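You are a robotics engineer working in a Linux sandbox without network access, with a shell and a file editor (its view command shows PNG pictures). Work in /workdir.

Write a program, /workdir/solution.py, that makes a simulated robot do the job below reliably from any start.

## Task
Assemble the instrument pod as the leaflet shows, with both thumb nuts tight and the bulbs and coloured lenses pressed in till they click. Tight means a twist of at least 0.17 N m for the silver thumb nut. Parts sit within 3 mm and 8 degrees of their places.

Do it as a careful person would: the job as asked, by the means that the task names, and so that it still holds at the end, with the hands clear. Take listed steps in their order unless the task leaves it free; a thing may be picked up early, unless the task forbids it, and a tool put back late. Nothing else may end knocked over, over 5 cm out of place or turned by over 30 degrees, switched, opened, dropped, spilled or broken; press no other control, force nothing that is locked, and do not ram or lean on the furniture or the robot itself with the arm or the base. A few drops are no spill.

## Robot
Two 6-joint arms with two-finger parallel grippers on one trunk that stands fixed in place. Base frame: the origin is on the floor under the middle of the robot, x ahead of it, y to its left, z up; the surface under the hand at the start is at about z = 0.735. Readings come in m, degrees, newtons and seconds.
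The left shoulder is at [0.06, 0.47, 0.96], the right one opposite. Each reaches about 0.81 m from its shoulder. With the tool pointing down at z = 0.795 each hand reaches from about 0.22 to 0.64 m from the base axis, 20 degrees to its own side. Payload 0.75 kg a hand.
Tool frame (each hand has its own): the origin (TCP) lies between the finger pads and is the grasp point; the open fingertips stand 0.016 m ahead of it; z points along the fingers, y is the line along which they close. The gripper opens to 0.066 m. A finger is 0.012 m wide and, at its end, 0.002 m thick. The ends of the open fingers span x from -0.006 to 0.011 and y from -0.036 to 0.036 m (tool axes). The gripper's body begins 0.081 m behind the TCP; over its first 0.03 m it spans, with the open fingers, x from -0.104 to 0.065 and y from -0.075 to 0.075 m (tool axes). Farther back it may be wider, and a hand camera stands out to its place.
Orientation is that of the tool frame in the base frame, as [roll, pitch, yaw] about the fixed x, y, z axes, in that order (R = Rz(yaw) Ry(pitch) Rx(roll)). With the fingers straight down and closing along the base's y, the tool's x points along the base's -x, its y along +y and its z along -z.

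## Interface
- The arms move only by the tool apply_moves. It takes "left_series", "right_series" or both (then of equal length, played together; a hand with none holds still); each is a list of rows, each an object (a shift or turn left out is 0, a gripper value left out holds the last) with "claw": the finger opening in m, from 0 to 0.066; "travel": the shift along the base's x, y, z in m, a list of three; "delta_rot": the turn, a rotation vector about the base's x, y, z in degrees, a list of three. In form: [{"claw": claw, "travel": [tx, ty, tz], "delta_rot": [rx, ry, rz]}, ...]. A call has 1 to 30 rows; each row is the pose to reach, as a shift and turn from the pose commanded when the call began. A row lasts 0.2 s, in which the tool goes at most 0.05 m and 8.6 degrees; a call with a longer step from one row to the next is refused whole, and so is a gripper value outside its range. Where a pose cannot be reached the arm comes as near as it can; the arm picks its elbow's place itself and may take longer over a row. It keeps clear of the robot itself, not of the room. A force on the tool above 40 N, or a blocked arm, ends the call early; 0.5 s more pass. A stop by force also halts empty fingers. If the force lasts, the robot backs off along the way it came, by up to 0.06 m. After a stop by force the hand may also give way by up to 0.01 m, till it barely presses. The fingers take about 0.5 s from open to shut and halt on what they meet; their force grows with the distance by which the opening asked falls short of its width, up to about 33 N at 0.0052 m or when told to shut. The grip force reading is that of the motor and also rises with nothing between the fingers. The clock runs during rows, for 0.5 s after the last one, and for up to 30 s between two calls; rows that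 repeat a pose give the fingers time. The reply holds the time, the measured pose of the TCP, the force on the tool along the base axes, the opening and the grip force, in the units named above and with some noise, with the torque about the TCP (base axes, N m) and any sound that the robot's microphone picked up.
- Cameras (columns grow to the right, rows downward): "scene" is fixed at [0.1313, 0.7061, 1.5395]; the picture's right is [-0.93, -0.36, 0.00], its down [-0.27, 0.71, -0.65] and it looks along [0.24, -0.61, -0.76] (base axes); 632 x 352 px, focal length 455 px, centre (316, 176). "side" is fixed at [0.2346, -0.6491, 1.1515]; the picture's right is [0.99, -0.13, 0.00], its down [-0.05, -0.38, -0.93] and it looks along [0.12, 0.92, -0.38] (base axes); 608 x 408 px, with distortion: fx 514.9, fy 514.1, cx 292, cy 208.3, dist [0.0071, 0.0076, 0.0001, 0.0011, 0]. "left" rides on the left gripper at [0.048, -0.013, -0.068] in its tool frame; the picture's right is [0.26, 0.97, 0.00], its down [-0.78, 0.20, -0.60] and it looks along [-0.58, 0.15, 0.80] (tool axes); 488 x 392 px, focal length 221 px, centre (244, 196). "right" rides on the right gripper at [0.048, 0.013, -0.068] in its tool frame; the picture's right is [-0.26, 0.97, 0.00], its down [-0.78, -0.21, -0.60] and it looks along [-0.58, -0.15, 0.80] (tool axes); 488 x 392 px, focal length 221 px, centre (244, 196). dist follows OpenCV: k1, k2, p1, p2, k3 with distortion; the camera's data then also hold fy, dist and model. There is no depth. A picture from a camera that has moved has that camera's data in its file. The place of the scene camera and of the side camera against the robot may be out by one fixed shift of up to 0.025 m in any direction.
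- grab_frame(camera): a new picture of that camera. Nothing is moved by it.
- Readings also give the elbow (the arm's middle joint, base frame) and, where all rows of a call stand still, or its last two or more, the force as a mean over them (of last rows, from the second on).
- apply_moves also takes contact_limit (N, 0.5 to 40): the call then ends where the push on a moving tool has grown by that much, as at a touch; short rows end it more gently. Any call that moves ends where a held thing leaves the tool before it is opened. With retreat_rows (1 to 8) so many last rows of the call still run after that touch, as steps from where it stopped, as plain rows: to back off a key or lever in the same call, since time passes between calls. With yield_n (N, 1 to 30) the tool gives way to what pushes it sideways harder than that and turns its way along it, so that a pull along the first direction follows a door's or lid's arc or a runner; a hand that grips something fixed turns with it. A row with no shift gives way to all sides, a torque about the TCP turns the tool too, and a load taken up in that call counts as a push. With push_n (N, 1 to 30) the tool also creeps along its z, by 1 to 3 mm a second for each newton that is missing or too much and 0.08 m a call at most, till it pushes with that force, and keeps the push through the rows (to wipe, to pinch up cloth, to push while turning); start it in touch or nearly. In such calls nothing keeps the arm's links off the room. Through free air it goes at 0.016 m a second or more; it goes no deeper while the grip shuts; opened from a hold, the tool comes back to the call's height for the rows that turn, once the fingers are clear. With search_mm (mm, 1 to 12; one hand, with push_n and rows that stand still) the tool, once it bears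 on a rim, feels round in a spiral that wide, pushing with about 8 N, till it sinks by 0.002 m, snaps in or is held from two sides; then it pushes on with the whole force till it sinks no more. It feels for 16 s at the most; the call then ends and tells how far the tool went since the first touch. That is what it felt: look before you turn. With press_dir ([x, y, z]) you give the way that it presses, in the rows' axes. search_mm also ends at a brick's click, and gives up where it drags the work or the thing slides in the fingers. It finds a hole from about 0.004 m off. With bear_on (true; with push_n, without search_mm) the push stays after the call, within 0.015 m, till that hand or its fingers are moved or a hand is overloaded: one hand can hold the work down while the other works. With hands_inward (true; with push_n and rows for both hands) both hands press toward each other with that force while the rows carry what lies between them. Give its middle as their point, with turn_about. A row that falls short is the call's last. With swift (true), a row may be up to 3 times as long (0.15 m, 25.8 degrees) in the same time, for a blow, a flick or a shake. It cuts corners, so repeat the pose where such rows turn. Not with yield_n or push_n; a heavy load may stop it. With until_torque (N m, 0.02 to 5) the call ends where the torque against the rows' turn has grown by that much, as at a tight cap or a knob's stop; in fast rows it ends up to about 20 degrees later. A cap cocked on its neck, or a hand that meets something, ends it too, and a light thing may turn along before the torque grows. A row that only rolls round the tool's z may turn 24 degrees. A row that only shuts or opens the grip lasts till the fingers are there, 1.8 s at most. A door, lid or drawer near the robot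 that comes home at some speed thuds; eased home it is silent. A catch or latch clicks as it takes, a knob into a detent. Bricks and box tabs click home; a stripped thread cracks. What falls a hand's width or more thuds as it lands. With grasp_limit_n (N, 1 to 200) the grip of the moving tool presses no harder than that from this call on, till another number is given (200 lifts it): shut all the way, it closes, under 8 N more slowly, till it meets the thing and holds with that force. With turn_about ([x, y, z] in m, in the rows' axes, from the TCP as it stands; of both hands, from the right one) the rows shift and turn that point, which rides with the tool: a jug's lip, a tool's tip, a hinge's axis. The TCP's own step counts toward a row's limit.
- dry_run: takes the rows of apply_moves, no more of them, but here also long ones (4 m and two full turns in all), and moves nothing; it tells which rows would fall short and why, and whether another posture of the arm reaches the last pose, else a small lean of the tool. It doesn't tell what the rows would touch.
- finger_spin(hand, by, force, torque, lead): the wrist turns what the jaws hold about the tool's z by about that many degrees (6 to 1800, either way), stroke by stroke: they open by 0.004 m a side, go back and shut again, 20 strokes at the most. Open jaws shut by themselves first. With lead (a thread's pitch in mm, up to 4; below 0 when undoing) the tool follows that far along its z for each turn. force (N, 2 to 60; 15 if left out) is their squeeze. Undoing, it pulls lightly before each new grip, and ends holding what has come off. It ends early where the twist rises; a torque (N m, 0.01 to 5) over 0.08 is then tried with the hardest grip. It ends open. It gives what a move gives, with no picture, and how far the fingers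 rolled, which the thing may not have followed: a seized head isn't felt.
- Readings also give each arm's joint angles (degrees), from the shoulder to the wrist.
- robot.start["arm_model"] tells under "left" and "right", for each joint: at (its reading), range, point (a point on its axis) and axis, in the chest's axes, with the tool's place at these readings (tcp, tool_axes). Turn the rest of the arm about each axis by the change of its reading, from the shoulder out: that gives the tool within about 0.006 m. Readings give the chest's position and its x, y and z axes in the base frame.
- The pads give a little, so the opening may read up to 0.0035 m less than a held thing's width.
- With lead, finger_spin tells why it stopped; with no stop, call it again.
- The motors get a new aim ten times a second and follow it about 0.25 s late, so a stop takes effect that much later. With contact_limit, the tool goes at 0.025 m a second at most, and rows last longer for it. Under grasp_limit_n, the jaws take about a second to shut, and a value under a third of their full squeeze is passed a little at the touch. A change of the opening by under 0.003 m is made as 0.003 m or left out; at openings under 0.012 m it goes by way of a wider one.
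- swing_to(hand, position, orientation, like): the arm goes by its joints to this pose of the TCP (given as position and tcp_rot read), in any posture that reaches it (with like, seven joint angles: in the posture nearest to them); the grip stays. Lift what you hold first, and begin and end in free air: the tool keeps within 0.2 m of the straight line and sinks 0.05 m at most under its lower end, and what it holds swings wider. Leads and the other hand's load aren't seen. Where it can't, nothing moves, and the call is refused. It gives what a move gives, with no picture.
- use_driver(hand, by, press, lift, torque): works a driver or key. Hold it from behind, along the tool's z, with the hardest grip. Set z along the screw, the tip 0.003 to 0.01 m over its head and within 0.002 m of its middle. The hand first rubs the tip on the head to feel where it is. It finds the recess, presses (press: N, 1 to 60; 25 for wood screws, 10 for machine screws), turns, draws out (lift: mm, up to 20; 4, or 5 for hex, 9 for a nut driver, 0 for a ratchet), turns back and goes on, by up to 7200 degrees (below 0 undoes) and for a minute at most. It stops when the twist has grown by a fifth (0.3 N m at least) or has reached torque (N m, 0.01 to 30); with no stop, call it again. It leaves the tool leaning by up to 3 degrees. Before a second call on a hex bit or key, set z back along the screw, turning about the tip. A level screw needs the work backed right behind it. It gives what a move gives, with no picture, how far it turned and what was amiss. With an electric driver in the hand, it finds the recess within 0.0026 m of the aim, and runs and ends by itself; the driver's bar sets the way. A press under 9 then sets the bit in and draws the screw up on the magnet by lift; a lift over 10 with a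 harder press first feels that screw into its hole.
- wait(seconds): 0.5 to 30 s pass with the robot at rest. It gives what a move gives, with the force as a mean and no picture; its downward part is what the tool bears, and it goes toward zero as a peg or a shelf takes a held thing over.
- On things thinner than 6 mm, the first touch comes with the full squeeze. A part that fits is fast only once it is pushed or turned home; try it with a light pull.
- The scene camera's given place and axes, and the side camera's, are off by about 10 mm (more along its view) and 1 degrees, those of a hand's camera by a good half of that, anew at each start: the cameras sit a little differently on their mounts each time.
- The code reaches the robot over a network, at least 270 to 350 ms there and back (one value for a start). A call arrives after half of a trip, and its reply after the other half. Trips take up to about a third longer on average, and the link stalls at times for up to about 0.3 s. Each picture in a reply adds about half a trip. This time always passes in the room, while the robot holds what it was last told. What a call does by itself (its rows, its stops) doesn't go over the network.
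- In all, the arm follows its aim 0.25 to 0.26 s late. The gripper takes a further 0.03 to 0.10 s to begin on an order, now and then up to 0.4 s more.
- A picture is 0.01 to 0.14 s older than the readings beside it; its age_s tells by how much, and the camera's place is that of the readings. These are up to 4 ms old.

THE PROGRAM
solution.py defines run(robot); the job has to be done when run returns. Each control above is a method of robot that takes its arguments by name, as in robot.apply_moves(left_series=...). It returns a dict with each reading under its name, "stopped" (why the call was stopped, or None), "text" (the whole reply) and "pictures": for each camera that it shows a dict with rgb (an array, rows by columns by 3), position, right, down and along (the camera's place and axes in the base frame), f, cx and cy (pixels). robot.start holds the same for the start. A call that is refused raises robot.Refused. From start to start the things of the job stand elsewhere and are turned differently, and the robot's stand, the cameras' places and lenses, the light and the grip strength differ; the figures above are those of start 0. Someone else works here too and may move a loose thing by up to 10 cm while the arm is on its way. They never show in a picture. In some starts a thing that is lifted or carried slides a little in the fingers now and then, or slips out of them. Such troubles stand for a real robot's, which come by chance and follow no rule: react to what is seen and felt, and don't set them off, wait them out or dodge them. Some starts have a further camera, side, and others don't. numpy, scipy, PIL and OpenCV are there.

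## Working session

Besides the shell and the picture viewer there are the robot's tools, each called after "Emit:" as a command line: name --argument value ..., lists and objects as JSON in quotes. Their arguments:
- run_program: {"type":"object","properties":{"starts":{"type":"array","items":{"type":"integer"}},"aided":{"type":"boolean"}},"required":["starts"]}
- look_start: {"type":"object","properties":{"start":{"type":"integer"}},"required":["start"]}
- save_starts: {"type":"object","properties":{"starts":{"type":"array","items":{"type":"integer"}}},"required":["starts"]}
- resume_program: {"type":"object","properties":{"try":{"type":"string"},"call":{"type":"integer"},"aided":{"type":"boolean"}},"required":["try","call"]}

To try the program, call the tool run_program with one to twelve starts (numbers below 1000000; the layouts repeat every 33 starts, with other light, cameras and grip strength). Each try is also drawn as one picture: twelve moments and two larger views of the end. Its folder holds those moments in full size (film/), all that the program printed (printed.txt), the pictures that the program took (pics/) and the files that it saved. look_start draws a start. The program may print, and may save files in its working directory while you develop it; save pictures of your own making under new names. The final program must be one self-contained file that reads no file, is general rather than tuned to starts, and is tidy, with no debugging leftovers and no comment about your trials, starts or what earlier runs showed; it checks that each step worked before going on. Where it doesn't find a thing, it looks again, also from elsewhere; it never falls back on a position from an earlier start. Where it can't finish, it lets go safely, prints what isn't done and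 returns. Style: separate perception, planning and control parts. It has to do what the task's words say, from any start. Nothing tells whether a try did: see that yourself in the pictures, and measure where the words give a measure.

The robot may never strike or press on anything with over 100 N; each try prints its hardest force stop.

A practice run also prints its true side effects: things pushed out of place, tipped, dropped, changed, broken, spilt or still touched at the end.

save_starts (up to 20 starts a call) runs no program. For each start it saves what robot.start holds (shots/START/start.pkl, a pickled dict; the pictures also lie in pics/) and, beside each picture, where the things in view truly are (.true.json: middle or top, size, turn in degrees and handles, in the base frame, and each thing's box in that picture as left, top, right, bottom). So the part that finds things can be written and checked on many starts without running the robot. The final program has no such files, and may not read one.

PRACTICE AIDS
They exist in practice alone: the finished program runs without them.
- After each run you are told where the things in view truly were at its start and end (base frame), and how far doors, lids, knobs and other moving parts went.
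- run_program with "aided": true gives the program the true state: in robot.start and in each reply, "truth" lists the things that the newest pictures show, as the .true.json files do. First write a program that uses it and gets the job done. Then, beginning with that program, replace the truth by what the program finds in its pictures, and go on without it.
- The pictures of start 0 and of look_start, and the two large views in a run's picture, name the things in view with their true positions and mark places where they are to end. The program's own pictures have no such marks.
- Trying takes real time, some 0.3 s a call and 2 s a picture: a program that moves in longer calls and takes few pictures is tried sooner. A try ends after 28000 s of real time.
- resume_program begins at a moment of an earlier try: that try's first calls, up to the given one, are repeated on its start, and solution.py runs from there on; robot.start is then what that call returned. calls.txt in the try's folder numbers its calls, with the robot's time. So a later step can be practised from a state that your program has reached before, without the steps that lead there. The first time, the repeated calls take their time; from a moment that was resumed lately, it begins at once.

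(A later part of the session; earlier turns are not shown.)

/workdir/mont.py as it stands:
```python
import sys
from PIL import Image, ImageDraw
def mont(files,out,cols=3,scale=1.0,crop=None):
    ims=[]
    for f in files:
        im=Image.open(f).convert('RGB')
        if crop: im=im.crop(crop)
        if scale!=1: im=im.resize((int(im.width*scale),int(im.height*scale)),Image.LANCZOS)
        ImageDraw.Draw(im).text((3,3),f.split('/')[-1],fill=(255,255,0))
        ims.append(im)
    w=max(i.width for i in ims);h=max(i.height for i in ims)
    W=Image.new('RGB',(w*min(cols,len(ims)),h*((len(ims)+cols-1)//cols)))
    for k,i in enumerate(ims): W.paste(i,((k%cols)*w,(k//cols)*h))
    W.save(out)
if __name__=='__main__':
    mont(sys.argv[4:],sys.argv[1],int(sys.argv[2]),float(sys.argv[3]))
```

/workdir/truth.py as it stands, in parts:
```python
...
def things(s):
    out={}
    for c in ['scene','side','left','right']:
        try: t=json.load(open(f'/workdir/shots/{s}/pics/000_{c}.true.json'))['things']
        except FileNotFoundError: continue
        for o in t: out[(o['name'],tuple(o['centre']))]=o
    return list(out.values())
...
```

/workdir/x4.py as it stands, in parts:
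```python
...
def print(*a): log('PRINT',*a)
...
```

```bash
cd /workdir && cat src/e_parts.py
```

```text
# ======================================================================================
# Perception: the loose parts. A part's frame has its origin at the end that goes in first and its
# z along its axis; a gauge's x points to its key.
# ======================================================================================

WOOD = np.array([170.0, 138, 98])


def excess(rgb, channel):
    """How far one colour channel stands above the two others."""
    return (rgb[..., channel] - np.delete(rgb, channel, -1).max(-1)) / (rgb[..., channel] + 20)


def neutral(rgb):
    return ramp(abs(warmth(rgb) - 0.045), 0.16, 0.09) * ramp(excess(rgb, 1), 0.15, 0.05)


TINTS = {
    "red": lambda rgb: ramp(excess(rgb, 0), 0.33, 0.48),
    "green": lambda rgb: ramp(excess(rgb, 1), 0.12, 0.28),
    "blue": lambda rgb: ramp(excess(rgb, 2), 0.22, 0.33),
    "brass": lambda rgb: ramp((rgb[..., 1] - rgb[..., 2]) / (rgb[..., 1] + 20), 0.32, 0.45),
    "teal": lambda rgb: (ramp((rgb[..., 1] - rgb[..., 0]) / (rgb[..., 1] + 20), 0.27, 0.4)
                         * ramp(excess(rgb, 2), 0.14, 0.07)),
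    "grey": lambda rgb: neutral(rgb) * ramp(rgb @ LIGHT, 30, 70),
    "pale": lambda rgb: neutral(rgb) * ramp(rgb.min(-1), 95, 135),
    "black": lambda rgb: ramp(rgb.max(-1), 105, 80) * ramp(abs(warmth(rgb)), 0.2, 0.12),
}


@dataclass
class Solid:
    """A convex piece of a part."""
    corners: np.ndarray
    tint: str = None
    planes: np.ndarray = None

    def __post_init__(self):
        if self.planes is None:
            self.planes = faces(self.corners)

    def moved(self, T):
        return Solid(carry(T, self.corners), self.tint, self.planes @ inv(T))

    def hides(self, points, eye):
        """Whether the solid lies between each point and the eye."""
        height = points @ self.planes[:, :3].T + self.planes[:, 3] + 0.05 * MM
        rate = (eye - points) @ self.planes[:, :3].T
        t = -height / np.where(abs(rate) < 1e-9, 1e-9, rate)
        return np.where(rate < 0, t, 0).max(1) < np.where(rate >= 0, t, 1).min(1)

    def skin(self, step):
        """Points spread over the surface."""
        points = []
        for a, b, c in self.corners[ConvexHull(self.corners).simplices]:
            n = int(max(np.linalg.norm(b - a), np.linalg.norm(c - a), np.linalg.norm(c - b)) / step * 1.5) + 1
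            u, v = np.triu_indices(n + 1)
            points.append(a + np.outer(u / n, b - a) + np.outer((v - u) / n, c - a))
        points = np.vstack(points)
        return points[np.unique(np.round(points / step), axis=0, return_index=True)[1]]


def slab(tint, *layers):
    """A solid from outlines (mm), each given with its height."""
    return Solid(np.vstack([np.c_[outline[0], np.full(len(outline[0]), z)] for z, outline in layers]) * MM, tint)


def lathe(tint, *profile):
    """A round solid from its profile of (height, radius) in mm."""
    return slab(tint, *((z, circle(0, 0, r * 1.003, 32)) for z, r in profile))


def finger_solids(opening):
    return [Solid(corners) for corners in finger_corners(opening)]


def unscreened(view, edges, screens):
    for screen in screens:
        edges = edges.only(~screen.hides(edges.points, view.eye))
    return edges


def outline_edges(view, solid, others, alike, reach):
    """A solid's outline as the camera sees it past the others, and not against those that look alike.

    Its contrast is taken from the picture.
    """
    ring = cv2.convexHull(view.project(solid.corners).astype(np.float32), returnPoints=False)[:, 0]
    corners = solid.corners[np.r_[ring, ring[0]]]
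    run = np.r_[0, np.linalg.norm(np.diff(view.project(corners), axis=0), axis=1).cumsum()]
    at = np.linspace(0, run[-1], int(np.clip(run[-1] / 2, 12, 70)), endpoint=False) + 1e-3
    k = np.clip(np.searchsorted(run, at) - 1, 0, len(ring) - 1)
    along = corners[k + 1] - corners[k]
    points = corners[k] + along * ((at - run[k]) / np.maximum(run[k + 1] - run[k], 1e-6))[:, None]
    normals = unit(np.cross(along, view.eye - points))
    depth = ((points - solid.corners.mean(0)) * normals).sum(1, keepdims=True)
    normals *= np.sign(depth)
    aside = (reach + 1) * view.local(points)[:, 2:] / view.focal
    within, beyond = points - normals * np.minimum(aside, abs(depth)), points + normals * aside
    inner, outer = view.colours(view.project(np.array([within, beyond])))
    hue = unit(inner + outer)
    mix = unit(inner - outer - 0.6 * hue * ((inner - outer) * hue).sum(1, keepdims=True))
    clear = np.ones(len(at), bool)
    for other in alike:
        clear &= ~other.hides(2 * (points + 0.5 * MM * normals) - view.eye, view.eye)
    return unscreened(view, Edges(points, unit(along), normals, mix, np.zeros(len(at))).only(clear), others)


@dataclass(eq=False)
class Kind:
    """What a part looks like: its solids, the tint by which it is spotted, and the marks on its top and bottom."""
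    name: str
    tint: str
    solids: list
    marks: Edges = None
    under_marks: Edges = None
    needle: tuple = None
    outlined: bool = True
    banded: bool = False

    def __post_init__(self):
        self.corners = np.vstack([s.corners for s in self.solids])
        self.skin = np.vstack([s.skin(3.5 * MM) for s in self.solids])
        self.hull = np.vstack([self.corners[::2], self.skin[::1 + len(self.skin) // 60]])
        self.height = self.corners[:, 2].max()
        self.radius = max(s.corners[:, 1].max() for s in self.solids)
        self.middle = self.height / 2 * Z
        self.keyed = self.needle is not None or not self.outlined
        self.lying = shift(self.radius * Z) @ turn(1, np.pi / 2) @ shift(-self.middle)

    @cached_property
    def probes(self):
        """A few points just under the surface of each solid."""
        step = max(self.radius, self.height / 2) / 3
        return [(s.tint, s.skin(step) - 0.6 * MM * unit(s.skin(step) - s.corners.mean(0))) for s in self.solids]

    def edges(self, view, pose, reach, screens=()):
        solids, parts = [s.moved(pose) for s in self.solids] if self.outlined else [], []
        for solid in solids:
            others = [s for s in solids if s is not solid]
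            parts.append(outline_edges(view, solid, [*others, *screens], [] if self.banded else others, reach))
        for marks, up in ((self.marks, pose[:3, 2]), (self.under_marks, -pose[:3, 2])):
            if marks:
                marks = marks.moved(pose)
                rays = unit(view.eye - marks.points)
                plain = (rays @ up > 0.3) & ((marks.facing <= 0) | ((rays * marks.normals).sum(1) > 0.3))
                parts.append(unscreened(view, marks.only(plain), screens))
        return joined(parts)

    def fit(self, views, pose, prior, reaches=(4, 3, 2, 2), screens=()):
        """Fits the part's edges to pictures. A round part keeps the spin it was given."""
        fit = fit_shape(views, lambda view, T, reach: self.edges(view, T, reach, screens), pose, prior, reaches,
                        self.middle)
        if not self.keyed:
            fit.pose = fit.pose @ turn(2, -yaw_of(inv(pose) @ fit.pose))
        return fit


def lens_kind(tint):
    return Kind(tint + " lens", tint, [lathe(tint, (0, 3.2), (1.5, 4.25), (7, 4.25)),
                                       lathe(tint, (7, 6.3), (14.5, 6.05), (16.7, 5.2), (17.8, 3.3))])


def gauge_kind(name, body, angle, length):
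    needle = joined([line_edges((3, 0.6 * side, DIAL), (length, 0.6 * side, DIAL), side * Y, RED, length)
                     for side in (1, -1)])
    solids = [lathe("grey", (0, body), (28.8, body)), lathe("grey", (28.8, body + 2), (31.1, body + 2)),
              lathe("pale", (31.1, body - 2.9), (34.8, body - 2.9)),
              Solid(box_corners((body - 1, body + 4.3), (-3, 3), (5.5, 13.5)), "black")]
    hub = flat_edges(circle(0, 0, 1.9, 10), DIAL + 0.5, -LIGHT)
    return Kind(name, "pale", solids, needle.moved(turn(2, angle)) + hub, needle=(angle, length))


DIAL = 33.8
BULB = Kind("bulb", "pale", [lathe("brass", (0, 2.3), (2, 3.7), (7.5, 3.75)), lathe("grey", (7.5, 6), (15.6, 6)),
                             lathe("pale", (16.4, 5), (23.5, 5), (26.7, 2.8))], banded=True)
LENSES = {tint: lens_kind(tint) for tint in COLLARS}
NUT = Kind("thumb nut", "pale", [lathe("grey", (0, 8.7), (2.2, 8.7)), lathe("grey", (2.2, 12), (11.9, 12))],
           flat_edges(circle(0, 0, 12, 30), 11.9, LIGHT, 1) + flat_edges(circle(0, 0, 3.1, 20), 11.9, -LIGHT),
           flat_edges(circle(0, 0, 3.1, 20), 0, -LIGHT))
GAUGES = (gauge_kind("speedometer", 26.9, 125 * DEG, 19), gauge_kind("fuel gauge", 17.8, 60 * DEG, 11))
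FASCIA = Kind("fascia", "teal", [slab("teal", *((z, rounded_box(*POD_OUTLINE, 8)) for z in (0, FASCIA_TOP))),
                                 slab("black", *((z, rounded_box(*BAR, 4, 20)) for z in (FASCIA_TOP, BAR_TOP)))],
              FASCIA_EDGES, outlined=False)


@dataclass(eq=False)
class Part:
    """A part, its pose, whether it rests level, and its pose in the pod's frame once it has been fitted."""
    kind: Kind
    pose: np.ndarray
    steady: bool = True
    seat: np.ndarray = None

    @property
    def middle(self):
        return carry(self.pose, self.kind.middle)

    @property
    def solids(self):
        return [s.moved(self.pose) for s in self.kind.solids]


# ======================================================================================
# Perception: finding the parts
# ======================================================================================

WORK_AREA = Grid((-0.21, 0.245), (-0.43, 0.43), 0.002)


def masked(view, solids):
    hidden = view.hidden | silhouette(view, [solid.corners for solid in solids], 1)
    return View(view.rgb, view.focal, view.centre, view.pose, hidden)


def spots(views, kind, count):
    """The likeliest places of a kind of part: where its tint stands out from what is around."""
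    large = kind.radius > 0.015
    image = mosaic(views, WORK_AREA, 0.028 if large else 0.003, lambda rgb: TINTS[kind.tint](rgb)[..., None])[..., 0]
    width = (0.55 * kind.radius if large else 0.005) / WORK_AREA.step
    score = cv2.GaussianBlur(image, (0, 0), width) - cv2.GaussianBlur(image, (0, 0), 2.5 * width)
    found = []
    while len(found) < count and score.max() > 0.05:
        row, column = np.unravel_index(score.argmax(), score.shape)
        cv2.circle(score, (int(column), int(row)), int(3.5 * width), 0, -1)
        found.append(np.r_[WORK_AREA.place(row, column), 0])
    return found


def best_views(views, point, count):
    """The views that show a place most sharply and in full."""
    ring = point + np.c_[circle(0, 0, 0.015, 8)[0], np.zeros(8)]
    rays = np.array([v.eye - point for v in views])
    merit = [v.sees(ring).mean() ** 3 for v in views] * np.maximum(unit(rays)[:, 2] - 0.4, 0) / (rays ** 2).sum(1)
    return [views[k] for k in np.argsort(-merit)[:count] if merit[k] > 0.1 * merit.max()]


def attitudes(kind):
    """The turns in which a part may lie, their tilts, and whether each is one in which it rests on a level top."""
    if kind.keyed:
        resting, leaning = (0, 90), (9, 17, 25)
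    elif kind is NUT:
        resting, leaning = (0, 90, 180), (25, 50, 68, 112, 130, 155)
    else:
        resting, leaning = (0, 90, 180), (65, 115)
    tilts, yaws = np.array([(tilt, yaw) for tilt in resting + leaning
                            for yaw in (range(0, 360, 15 if tilt == 90 else 30) if tilt % 180 else [0])]).T
    return turn(2, yaws * DEG) @ turn(1, tilts * DEG), tilts, np.isin(tilts, resting)


def tint_share(views, kind, poses):
    """For each pose, how much of the part falls on the right tints in the pictures."""
    totals, counts = np.zeros((2, len(kind.probes), len(poses)))
    for total, count, (tint, probes) in zip(totals, counts, kind.probes):
        points = placed(poses, probes)
        for view in views:
            seen = view.sees(points)
            total += (TINTS[tint](view.colours(view.project(points))) * seen).sum(1)
            count += 0.7 * seen.sum(1) + 0.3 * len(probes)
    return totals.sum(0) / counts.sum(0) * (1 if kind.keyed else ramp((totals / counts).min(0), -0.2, 0.3))


def isolation(views, kind, pose):
    """How little of the part's tint there is right around it in the pictures."""
    shares = []
    for view in views:
        inner, outer = (silhouette(view, [carry(pose, kind.corners)], grow) for grow in (2, 6))
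        around = view.rgb[outer & ~inner & ~view.hidden]
        shares.append(TINTS[kind.tint](around).mean() if len(around) else 0)
    return ramp(np.mean(shares), 0.75, 0.1)


def needle_turn(views, kind, pose):
    """How far a gauge is turned about its axis from the given pose, by its red needle."""
    angle, length = kind.needle
    turns = np.arange(-180, 180, 2) * DEG
    rays = turn(2, angle + turns)[:, None, :3, 0] * np.linspace(3, length, 12)[:, None] + DIAL * Z
    points = carry(pose, rays * MM)
    redness = sum((v.colours(v.project(points)) @ RED) * v.sees(points) for v in views)
    return turns[gaussian_filter1d(np.sort(redness)[:, :8].mean(1), 1, mode="wrap").argmax()]


def settled(kind, poses, floor):
    """The poses raised or lowered until the part just touches the floor."""
    points = placed(poses, kind.hull)
    return shift((floor(points) - points[..., 2]).max(1, keepdims=True) * Z) @ poses


def over_step(kind, poses, floor):
    """Whether the floor under a part has a step on which it could lean."""
    return np.ptp(floor(placed(poses, kind.hull)), axis=-1) > 2 * MM


def resting_prior(steady):
    return spread([4 * MM, 4 * MM, (0.1 if steady else 4) * MM], np.array([0.5, 0.5, 15]) * DEG if steady else 15 * DEG)


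@dataclass
class Sighting:
    pose: np.ndarray
    steady: bool
    score: float


def refine(views, kind, pose, steady):
    """Fits a resting part's edges from a pose that is nearly right, and scores the result from 0 to 1."""
    if kind is FASCIA:
        fit = kind.fit(views, pose, resting_prior(steady), (10, 7, 5, 3, 2, 2))
        return Sighting(fit.pose, steady, fit.share - 0.05 * (not steady))
    fit = kind.fit(views, pose, resting_prior(steady), (6, 4, 3, 2, 2))
    if kind.needle:
        fit = kind.fit(views, fit.pose @ turn(2, needle_turn(views, kind, fit.pose)), resting_prior(steady))
    score = np.sqrt(fit.share * tint_share(views, kind, fit.pose[None])[0]) * isolation(views, kind, fit.pose)
    return Sighting(fit.pose, steady, score - (0 if steady else 0.04 if kind.keyed or kind is NUT else 0.12))


def recognise(views, kind, spot, floor, tries=4):
    """The pose near a spot in which a part best explains the pictures. It leans only where the floor has a step."""
    turns, tilts, steady = attitudes(kind)
    poses = shift(spot) @ turns @ shift(-kind.middle)
    for step in (max(4 * MM, kind.radius / 4), 1.5 * MM):
        moves = shift([(x, y, 0) for x in np.arange(-2, 3) * step for y in np.arange(-2, 3) * step])
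        tried = settled(kind, (moves[None] @ poses[:, None]).reshape(-1, 4, 4), floor)
        shares = tint_share(views, kind, tried).reshape(len(poses), -1)
        poses = tried.reshape(len(poses), -1, 4, 4)[np.arange(len(poses)), shares.argmax(1)]
    possible = (shares.max(1) > 0.3) & (steady | over_step(kind, poses, floor))
    promise, found = shares.max(1) - 0.04 * ~steady + (kind is NUT) * (tilts % 180 == 0), []
    while len(found) < tries and possible.any():
        k = np.where(possible, promise, -np.inf).argmax()
        found.append(refine(views, kind, poses[k], steady[k]))
        alike = turns[:, :3, 2] @ turns[k, :3, 2] > np.cos((7 if kind.keyed else 35) * DEG)
        possible &= ~alike | (steady != steady[k])
        promise -= (0.1 if kind.keyed else 0.02) * (tilts == tilts[k])
    return max(found, key=lambda s: s.score, default=Sighting(poses[0], True, 0))


def find_fascia(views):
    def pattern(p):
        d = box_distance(p, *POD_OUTLINE)
        holes = [np.hypot(p[..., 0], p[..., 1] - y * MM) < r * MM for y, r in FASCIA_HOLES]
        plate = (d < 0) & ~np.any([*holes, box_distance(p, *BAR) < 0], 0)
        return np.where(plate, 1.0, -1.0 * (d < 12))

    grid = Grid(WORK_AREA.x, WORK_AREA.y, 0.003)
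    image = mosaic(views, grid, FASCIA_TOP * MM, lambda rgb: 2 * TINTS["teal"](rgb)[..., None] - 1)[..., 0]
    _, pose = best_placement(image, grid, pattern, 0.135, np.arange(0, 360, 4) * DEG)
    views = best_views(views, pose[:3, 3], 4) or views
    return max((refine(views, FASCIA, pose @ turn(2, yaw), steady) for yaw in (0, np.pi) for steady in (True, False)),
               key=lambda s: s.score)


def find_again(views, part, floor):
    """The best sighting of a part about where it was believed to be."""
    kind, rest = part.kind, settled(part.kind, part.pose[None], floor)
    found = [find_fascia(views) if kind is FASCIA else recognise(views, kind, part.middle, floor, 6)]
    if part.steady:
        found.append(refine(views, kind, rest[0], True))
    if over_step(kind, rest, floor)[0]:
        found.append(refine(views, kind, part.pose, False))
    return max(found, key=lambda s: s.score)


def rough_pod(views, covered, yaw=0):
    """The pod's pose to within a few millimetres and near a yaw, by its dark back or by the fascia that covers it."""
    if covered:
        tint, height = "teal", COVER * MM
    else:
        tint, height = "black", 0.01
    grid = Grid((-0.16, 0.18), (-0.26, 0.26), 0.003)
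    image = mosaic(views, grid, height, lambda rgb: 2 * TINTS[tint](rgb)[..., None] - 1)[..., 0]

    def pattern(p):
        d = box_distance(p, *POD_OUTLINE)
        return np.where(d < 0, 1.0, -1.5 * (d < 15))

    return best_placement(image, grid, pattern, 0.135, yaw + np.arange(-90, 90, 3) * DEG)[1]


def find_parts(views, kind, count, floor):
    """Up to count parts of a kind, the surest first."""
    if kind is FASCIA:
        found = [find_fascia(views)]
    else:
        close = [(spot, best_views(views, spot, 3)) for spot in spots(views, kind, count + 5)]
        found = [recognise(near, kind, spot, floor, 4 if kind is NUT else 2) for spot, near in close if near]
    parts = []
    for sighting in sorted(found, key=lambda s: -s.score):
        part = Part(kind, sighting.pose, sighting.steady)
        if sighting.score > 0.45 and all(np.linalg.norm(part.middle - p.middle) > 1.6 * kind.radius for p in parts):
            parts.append(part)
    return parts[:count]


class Scene:
    """What is known of the pod and the parts."""
    POD_BOX = slab("black", *((z, rounded_box(*POD_OUTLINE, 8)) for z in (0, POD_RIM)))

    def __init__(self):
        self.pod = self.pod_as_seen = np.eye(4)
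        self.parts = []

    def fitted(self, *kinds):
        return [p for p in self.parts if p.seat is not None and (not kinds or p.kind in kinds)]

    def loose(self, *kinds):
        return [p for p in self.parts if p.seat is None and (not kinds or p.kind in kinds)]

    def floor_for(self, part=None):
        """A function that gives the height at which a part would come to rest over some points."""
        tops = [(shift(np.array([x, y, 0]) * MM), (0, 0, *RACK_HALF), 10) for x, y, _ in RACKS]
        tops.append((self.pod, POD_OUTLINE, POD_FLOOR))
        for other in (p for p in self.parts if p is not part):
            if other.kind is FASCIA:
                tops += [(other.pose, POD_OUTLINE, FASCIA_TOP), (other.pose, BAR, BAR_TOP)]
            elif other.kind in GAUGES and other.seat is not None:
                tops.append((other.pose, (0, 0, *[other.kind.radius / MM] * 3), other.kind.height / MM))

        def floor(points):
            height = floor_height(points)
            for pose, outline, top in tops:
                over = box_distance(carry(inv(pose), points), *outline) < -1
                height = np.where(over, np.maximum(height, pose[2, 3] + top * MM), height)
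            return height

        return floor

    def pod_edges(self, view, pose, _=None):
        """The edges of the pod, or of the fascia on it, that the fitted parts don't hide from a camera."""
        covers = self.fitted(FASCIA)
        edges = FASCIA_EDGES.moved(covers[0].seat) if covers else POD_EDGES
        screens = [s.moved(pose @ p.seat) for p in self.fitted(*((NUT, *LENSES.values()) if covers else ()))
                   for s in p.kind.solids]
        return unscreened(view, from_above(view, edges.moved(pose)), screens)

    def dials_in_place(self, view):
        """Checks the pod's place by the gauges' dials, all that shows of it through the holes of a held fascia."""
        if not self.fitted(*GAUGES):
            return True
        dials = joined([(p.kind.marks + flat_edges(circle(0, 0, p.kind.radius / MM - 5.2, 40), DIAL + 0.7, LIGHT))
                        .moved(p.seat) for p in self.fitted(*GAUGES)])
        fit = fit_shape([view], rigid(dials), self.pod, spread([5 * MM, 5 * MM, 0.3 * MM], 0.2 * DEG), (9, 6, 4, 3, 2))
        return fit.expected < 20 or (fit.share > 0.45 and np.linalg.norm(gap(self.pod, fit.pose)[:2]) < 6 * MM)

    def guess_pod(self, views):
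        return rough_pod(views, self.fitted(FASCIA), yaw_of(self.pod))

    def fit_pod(self, views, guess):
        prior = spread([5 * MM, 5 * MM, MM], [0.3 * DEG, 0.3 * DEG, 3 * DEG])
        return fit_shape(views, self.pod_edges, guess, prior, (12, 8, 6, 4, 3, 2, 2))

    def adopt(self, fit):
        """Takes the pod's pose from a fit, if that is good. As seen, it carries the errors of the arm that saw it."""
        if fit.share < 0.55 or fit.good < 30:
            return False
        self.pod, self.pod_as_seen = level([*fit.pose[:2, 3], 0], yaw_of(fit.pose)), fit.pose
        for part in self.fitted():
            part.pose = self.pod @ part.seat
        return True

    def see_pod(self, views, guess=None):
        """Updates the pod's pose if the pictures show it."""
        return self.adopt(self.fit_pod(views, self.pod if guess is None else guess))

    def glimpse_pod(self, view, enough=0.55):
        """Updates the pod's pose from a picture that may show little of it. False if the pod is not where it was."""
        if view.sees(self.pod_edges(view, self.pod).points).sum() < 60:
            return True
        fit = self.fit_pod([view], self.pod)
        return self.adopt(fit) or fit.share >= enough

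    def take_stock(self, views, wanted, inside_pod=False):
        """Finds loose parts until there are as many of each kind as wanted, if the pictures show them."""
        known = [s for p in self.parts if not (inside_pod and p.kind is FASCIA) for s in p.solids]
        views = [masked(v, known + ([] if inside_pod else [self.POD_BOX.moved(self.pod)])) for v in views]
        for kind, count in wanted.items():
            missing = count - sum(p.kind is kind for p in self.parts)
            found = find_parts(views, kind, missing, self.floor_for()) if missing else []
            self.parts += found
            views = [masked(v, [s for p in found for s in p.solids]) for v in views] if found else views


def see_held(view, mount, held, grasped, opening):
    """Fits a held part's pose in the tool frame. It may have slid between the fingers, or more rarely turned.

    One picture tells little of a small part's distance, which therefore stays near that at which it was grasped.
    """
    view, fingers = View(view.rgb, view.focal, view.centre, mount), finger_solids(opening)
    kind, spin = held.kind, np.r_[0, 0, 0, held.pose[:3, 2]] * 2 * DEG

    def fit(slide, metres, degrees, reaches):
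        scatter = np.diag(np.r_[np.multiply(metres, MM), np.multiply(degrees, DEG)] ** 2) + np.outer(spin, spin)
        return kind.fit([view], shift(slide * MM) @ held.pose, np.linalg.inv(scatter), reaches, fingers)

    best = fit(0 * Z, (1.5, 0.5, 1), (0.3, 0.3, 0.3), (4, 3, 2, 2))
    if best.share < 0.8:
        far = (9, 7, 5, 4, 3, 2, 2)
        others = [(fit(slide, (4, 1, 4), (0.3, 0.3, 0.3), far), 0.08) for slide in (0 * Z, 4 * Z, 3 * X, -3 * X)]
        others.append((fit(0 * Z, (4, 1, 4), (3, 8, 3), far), 0.2))
        best = max((best, 0), *others, key=lambda option: option[0].share - option[1]
                   - 15 * np.linalg.norm(carry(option[0].pose, kind.middle) - held.middle))[0]
    middle = carry(best.pose, kind.middle)
    ray = unit(middle - view.eye)
    doubt = 1 / (1 + (kind.radius / 0.012) ** 2)
    best.pose = shift(doubt * ((carry(grasped, kind.middle) - middle) @ ray) * ray) @ best.pose
    return best


def see_nut(view, place):
    """Where a thumb nut is that stood upright at a place a moment ago, or None if the picture doesn't show it."""
    prior = spread([4 * MM, 4 * MM, 0.6 * MM], 0.3 * DEG)
    fit = max((NUT.fit([view], shift(place + np.r_[offset, 0] * MM), prior, (14, 9, 6, 4, 3, 2, 2))
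               for offset in [(0, 0), *circle(0, 0, 6, 6)[0]]), key=lambda fit: fit.share)
    return np.r_[fit.pose[:2, 3], place[2]] if fit.share > 0.48 else None


def hidden_by_hand(view, opening, held):
    """Mask of what the fingers and the held part hide from a camera that is posed in the tool frame."""
    mask = silhouette(view, [solid.corners for solid in held.solids] if held else [], 4)
    if held and held.kind is FASCIA:
        holes = [np.c_[circle(0, y, r - 2.5, 24)[0], np.full(24, FASCIA_TOP)] * MM for y, r in FASCIA_HOLES]
        mask &= ~silhouette(view, [carry(held.pose, hole) for hole in holes])
    return mask | silhouette(view, finger_corners(opening), 4)


def stands_at(view, kind, pose):
    """Whether a bulb or a lens shows its tint where the pose puts its head. Highlights may cover half of it."""
    ring = circle(0, 0, 3.5, 12)[0] * MM
    points = carry(pose, np.vstack([np.c_[ring, np.full(12, kind.height - drop * MM)] for drop in (2.5, 7)]))[None]
    return (TINTS[kind.tint](view.colours(view.project(points))) * view.sees(points)).mean() > 0.45
```

```bash
cd /workdir && python3 mont.py v/f124.png 2 1.0 runs/024_start124/film/03_83s.png runs/024_start124/film/04_154s.png runs/024_start124/film/05_193s.png runs/024_start124/film/06_272s.png && ls runs/023_start91 && grep -n "" runs/023_start91/log.txt | head -70 | cut -c1-220
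```

```text
V.pkl
calls.txt
film
film.png
log.txt
pics
printed.txt
solution.py
1:[31 40s] calibrated left 13 [2 5 3 2 2 3 8 9 2 2 3 2 1] stand 178
2:[62 79s] calibrated right 13 [1 2 3 2 4 3 2 2 4 4 3 2 4 4] stand 164
3:[62 79s]   pod 0.97/1137 [0.4 -0.1 -0.5 0.1 -0.5 -0.1]
4:[62 79s] stock fasci[116 -1 14] t1 speed[-36 322 13] t12 fuel [64 195 17] t0 bulb[-124 212 6] t90 bulb[-68 62 6] t90 bulb[-81 122 6] t90 thumb[105 -146 6] t0 thumb[136 -311 2] t90 green[-155 -97 -4] t90 blue [-80 -335 
5:[62 79s] CK 0
6:[62 79s] SEAT bulb (25, -8, 4.6)
7:[67 116s]   inspect bulb left [-69 61 6] 0.85/t90 0.85/t90 0.52/t90 0.29/t180 views 2
8:[68 118s] PICK bulb left final 45/-45 roll-0 cost 1.5 open 24/24
9:[73 125s]   pick share 0.76 [-0.1 2.9 -0.1 0.3 0.0 0.4]
10:[74 129s]   settle [-0.2 0.3 0.2 0.1 -0.0 -0.0]
11:[77 132s]   held 0.66/44 [1.4 -0.0 0.8 0.0 -0.0 0.0] open 10.8
12:[78 134s] REFUSED swing_to it found no way there; nothing moved
13:[80 141s] REFUSED swing_to it found no way there; nothing moved
14:[83 147s]   held 0.82/54 [0.1 0.0 0.1 -0.0 -0.1 -0.0] open 10.8
15:[83 147s]   pod 0.99/137 [-0.4 1.2 0.2 0.4 -0.1 0.2]
16:[85 150s]   held 0.86/57 [0.0 0.0 0.0 -0.0 -0.0 -0.0] open 10.8
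17:[85 150s]   pod 0.95/97 [0.1 0.2 -0.1 0.2 -0.1 0.0]
18:[88 156s]   settle [0.5 0.3 0.4 0.0 -0.0 0.1]
19:[90 160s]   push 3 [0.9 -1.1 1.2 -0.4 -0.0 -0.2] [1 -1 1]
20:[92 163s]   push 3 [0.9 -0.6 1.8 -0.2 0.0 0.0] [1 -0 0]
21:[92 163s]   height 3.3
22:[93 163s]   truth bulb [26 -8 23] t1 y-60; pod [0 0] 0
23:[94 165s]   push 6 [-0.3 -0.4 0.2 -0.6 0.3 0.1] [1 -1 2]
24:[95 166s]   push 9 [-0.1 -0.2 0.0 -0.6 0.2 -0.0] [1 -3 7]
25:[96 168s]   push 12 [-0.2 -0.0 -0.1 -0.5 0.2 -0.0] [-0 1 8]
26:[97 170s]   push 15 [-0.5 0.0 -0.2 -0.4 0.2 0.1] [-1 0 13]
27:[98 171s]   push 18 [-0.6 0.0 -0.4 -0.3 0.2 0.0] [-2 0 16]
28:[99 172s]   push 21 [-0.5 0.0 -0.6 -0.4 0.2 0.2] [0 1 20]
29:[100 174s]    > apply_moves None heard: snap
30:[100 174s]   push 24 [-0.8 -0.2 -1.5 -0.4 0.3 0.3] [1 -2 22]
31:[101 176s]   push 10 [-0.9 -0.1 -0.2 -0.1 0.3 0.1] [-2 -1 9]
32:[102 178s]   push 4 [-0.2 -0.1 -0.0 0.0 -0.0 -0.1] [1 -4 1]
33:[110 190s]   pod 0.97/533 [-3.4 -1.0 -1.0 0.3 -0.3 -0.2]
34:[110 190s]   pod 0.97/533 [-0.0 -0.0 -1.0 0.3 -0.3 0.0]
35:[110 190s]   sits True
36:[110 190s]   truth bulb [25 -7 18] t0 y-59; pod [-2 -1] 0
37:[110 190s] CK 1
38:[110 190s] SEAT bulb (0, -8, 4.6)
39:[114 199s]   inspect bulb left [-81 122 6] 0.76/t90 0.76/t90 0.47/t90 0.34/t180 views 2
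40:[115 204s] PICK bulb left relay -8/-7 roll-0 cost 2.6 open 24/24
41:[118 208s]   pick share 0.84 [-0.1 -0.1 -0.0 0.0 0.1 0.6]
42:[119 212s]   settle [0.5 -1.0 0.6 -0.2 -0.0 0.0]
43:[122 215s]   held 0.74/64 [0.1 -0.1 0.3 -0.0 0.0 0.1] open 10.8
44:[124 218s]   held 0.89/77 [0.0 -0.0 -0.1 0.0 0.0 -0.1] open 10.8
45:[132 233s]   inspect bulb left [141 178 6] 0.86/t90 0.85/t90 0.33/t90 0.33/t90 0.30/t0 views 2
46:[133 235s] PICK bulb left final 45/-45 roll-0 cost 1.0 open 24/24
47:[140 245s]   pick share 0.75 [0.4 -1.0 0.0 -0.6 0.0 1.9]
48:[142 250s]   settle [-0.5 -0.2 0.5 -0.1 0.1 -0.2]
49:[143 252s]    > apply_moves None heard: thud, thud
50:[145 254s]   held 0.72/50 [-0.5 -0.3 -0.1 0.1 0.1 0.1] open 10.8
51:[149 261s]   held 0.78/53 [0.0 0.1 -0.1 0.1 -0.0 0.1] open 10.8
52:[149 261s]   pod 0.93/149 [1.1 -0.1 1.1 0.2 -0.1 0.2]
53:[151 264s]   held 0.84/57 [-0.0 0.1 -0.1 -0.1 -0.1 -0.1] open 10.8
54:[151 264s]   pod 0.95/146 [0.1 0.3 -0.3 0.3 -0.0 -0.0]
55:[154 270s]   settle [0.8 0.1 0.3 0.0 -0.1 -0.1]
56:[157 275s]   push 3 [0.0 -0.6 0.1 -0.3 0.1 0.2] [0 -1 -1]
57:[157 275s]   height 1.5
58:[158 275s]   truth bulb [-0 -8 21] t1 y-45; bulb [25 -7 18] t0 y-59; pod [-2 -2] 0
59:[159 278s]   push 6 [-0.7 -0.9 -0.1 -0.6 0.4 0.1] [2 -2 2]
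60:[160 279s]   push 9 [-0.4 -0.8 -0.3 -0.7 0.2 0.1] [0 -1 6]
61:[161 280s]   push 12 [-0.6 -0.5 -0.3 -0.6 0.3 0.3] [0 2 8]
62:[162 282s]   push 15 [-0.6 -0.5 -0.5 -0.5 0.2 0.3] [2 -2 10]
63:[163 283s]   push 18 [-0.6 -0.5 -0.6 -0.5 0.2 0.3] [-0 2 16]
64:[164 285s]   push 21 [-0.6 -0.6 -0.6 -0.4 0.2 0.2] [-1 2 18]
65:[165 286s]   push 24 [-0.6 -0.6 -0.6 -0.4 0.2 0.2] [-0 2 21]
66:[166 288s]    > apply_moves None heard: snap
67:[166 288s]   push 27 [-0.6 -0.8 -1.6 -0.6 0.2 0.2] [1 0 23]
68:[167 290s]   push 11 [-0.1 -0.2 -0.0 -0.3 0.2 0.2] [1 -3 10]
69:[168 292s]   push 4 [-0.1 -0.0 0.1 -0.0 0.0 0.1] [-0 -2 2]
70:[174 301s]   pod 0.94/524 [-1.0 -1.6 -0.9 0.2 -0.6 -0.4]
```

View /workdir/v/f124.png

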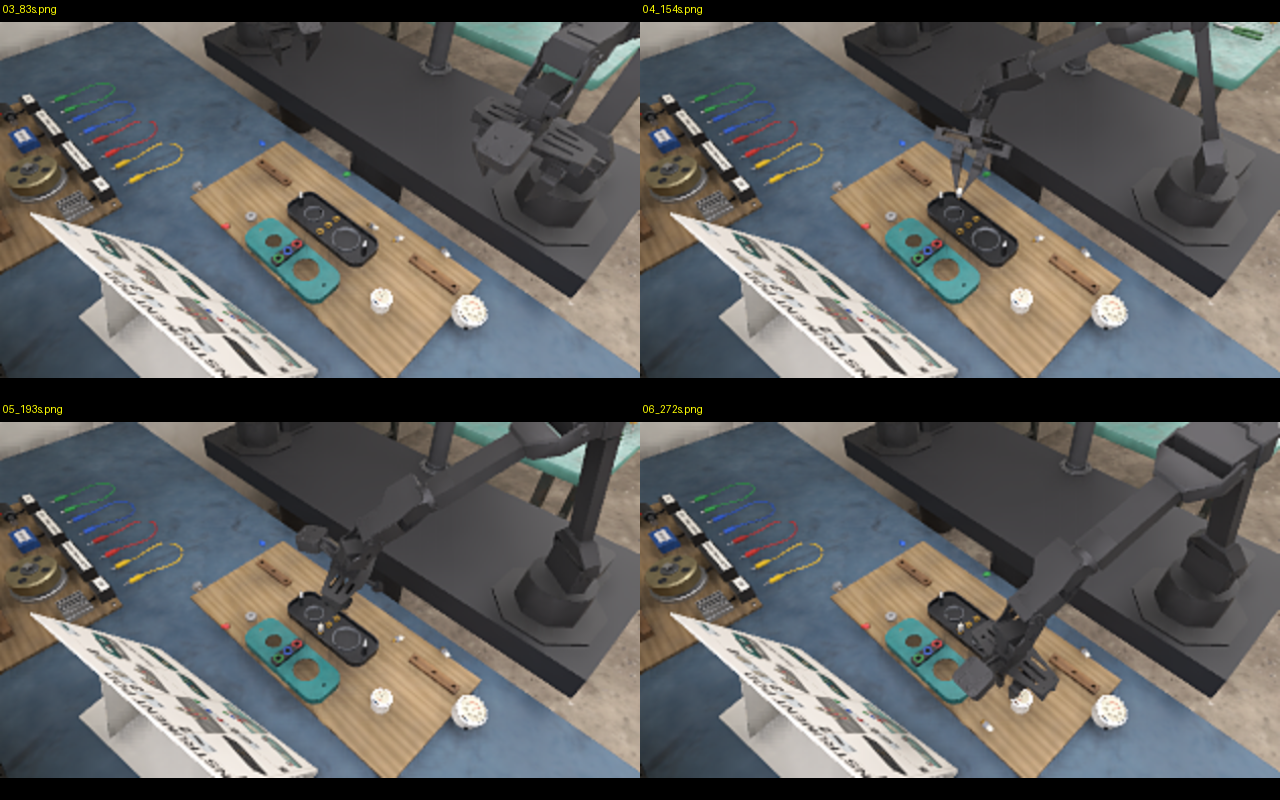

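```bash
cd /workdir && cat truth.py && cat m5.py && python3 - <<'E'
import numpy as np, truth
for s in range(33):
    T=truth.things(s)
    T=T if isinstance(T,list) else list(T)
    b=[t for t in T if t['name']=='pod parts board'][0]
    c=np.array(b['centre'][:2]); a=np.radians(b['yaw'])
    u=np.array([np.cos(a),np.sin(a)]); v=np.array([-np.sin(a),np.cos(a)])
    out=[]
    for t in T:
        if any(k in t['name'] for k in('bulb','lens','nut')):
            d=np.array(t['centre'][:2])-c
            e=max(abs(d@u)-.3,abs(d@v)-.145)*1000
            if -9<e<4: out.append(f"{t['name'].split()[0]}{t['name'].split()[-1]} e{e:.0f} z{t['centre'][2]*1000:.0f} t{t['tilt']} x{t['centre'][0]:.3f}")
    print(s,out)
E
```

```text
import json,glob,pickle
def things(s):
    out={}
    for c in ['scene','side','left','right']:
        try: t=json.load(open(f'/workdir/shots/{s}/pics/000_{c}.true.json'))['things']
        except FileNotFoundError: continue
        for o in t: out[(o['name'],tuple(o['centre']))]=o
    return list(out.values())
def start(s): return pickle.load(open(f'/workdir/shots/{s}/start.pkl','rb'))
from dv import *
import time,truth,sys
t0=time.time()
def scene_of(s,flip=0):
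    th=truth.things(s)
    b=[t for t in th if 'board' in t['name']][0];W=inv(level([*b['centre'][:2],.745],(b['yaw']+90)*DEG)@shift([-.02,0,0]))
    cals=[]
    for h in SIDE:
        c=Calibration(h,np.eye(4),W);cals.append(c)
    sc=Scene()
    for t in th:
        n=t['name'];K=BULB if 'bulb' in n else NUT if 'nut' in n else FASCIA if 'fascia' in n else GAUGES[0] if 'speed' in n else GAUGES[1] if 'fuel' in n else LENSES[n.split()[0]] if 'lens' in n else None
        if not K: continue
        yaw=t['yaw']*DEG+yaw_of(W)+(90*DEG if K.keyed else 180*DEG if 'lens' in n else 0)+flip*np.pi*(not K.keyed and 80<t['tilt']<100)
        sc.parts.append(Part(K,level(carry(W,t['centre']),yaw)@turn(1,t['tilt']*DEG*(not K.keyed))@shift(-K.middle)))
    for p in sc.parts:
        if not p.kind.keyed: p.pose=settled(p.kind,p.pose[None],sc.floor_for(p))[0]
    return sc,cals
def seats(): return [(s.kind,s.pose) for s in SEATS]
def tl(T): return np.arccos(np.clip(-T[2,2],-1,1))/DEG*np.sign(-T[2,0]+1e-6)
if __name__=='__main__':
  for s in map(int,sys.argv[1:]):
    sc,cals=scene_of(s%100,s//100);out=[];t0=time.time()
    for K,seat in seats():
        p=[p for p in sc.parts if p.kind is K and p.seat is None][0];o=K.name[:4]+':';worst=0
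        for leg in range(4):
            try: tr=plan_transfer(cals,p,seat,obstacles_for(sc,p),([],[]),(0,0))
            except Failed: o+='FAIL%s'%(p.middle/MM).round();worst=99;break
            A=tr.start@tr.grip.approach;r=np.arcsin(abs(A[2,1]))/DEG
            o+='LR'[tr.hand]+'%.0f%s/%.0f%s(%.1f)'%(tl(A),'r%.0f'%r if r>7 else '',tl(tr.goal@tr.grip.tool),'*%.1f'%tr.grip.taking if tr.grip.taking else '',tr.cost);p.pose=tr.goal if tr.final or tr.goal[2,2]>-.1 else level(tr.goal[:3,3]*(1,1,0),np.arctan2(tr.goal[1,2],tr.goal[0,2]))@K.lying;worst=max(worst,tr.cost+5*(tr.grip.taking>0 or r>7))
            if tr.final: break
        p.seat=seat;p.pose=seat
        if worst>4.5: out.append(o)
    print(s,'%.0fs'%(time.time()-t0),*out,flush=True)
0 []
1 ['silvernut e-7 z751 t0 x0.523']
2 ['smallbulb e-8 z751 t90 x0.348']
3 []
4 []
5 []
6 ['silvernut e-5 z751 t0 x0.526', 'bluelens e-2 z751 t90 x0.243']
7 []
8 []
9 ['smallbulb e-3 z751 t90 x0.293', 'greenlens e-6 z751 t90 x0.296']
10 []
11 ['silvernut e-7 z751 t0 x0.567']
12 ['smallbulb e-8 z751 t90 x0.251', 'smallbulb e-7 z751 t90 x0.243']
13 ['smallbulb e-4 z751 t90 x0.294', 'bluelens e-3 z751 t90 x0.293']
14 ['bluelens e-1 z751 t90 x0.359']
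15 []
16 ['smallbulb e-6 z751 t90 x0.311', 'smallbulb e-8 z751 t90 x0.309', 'bluelens e-2 z751 t90 x0.384']
17 []
18 []
19 ['bluelens e-4 z751 t90 x0.300']
20 []
21 ['greenlens e-8 z751 t90 x0.362']
22 ['silvernut e-2 z751 t0 x0.578']
23 []
24 ['silvernut e-8 z751 t0 x0.476']
25 ['smallbulb e-1 z751 t90 x0.244', 'redlens e-6 z751 t90 x0.534']
26 ['bluelens e-3 z751 t90 x0.283']
27 ['smallbulb e-2 z751 t90 x0.230', 'silvernut e-3 z751 t0 x0.466']
28 ['smallbulb e-9 z751 t90 x0.205']
29 []
30 ['smallbulb e-3 z751 t90 x0.296']
31 ['smallbulb e-2 z751 t90 x0.292', 'silvernut e-2 z751 t0 x0.524']
32 ['smallbulb e-2 z751 t90 x0.292', 'bluelens e-8 z751 t90 x0.298']
```

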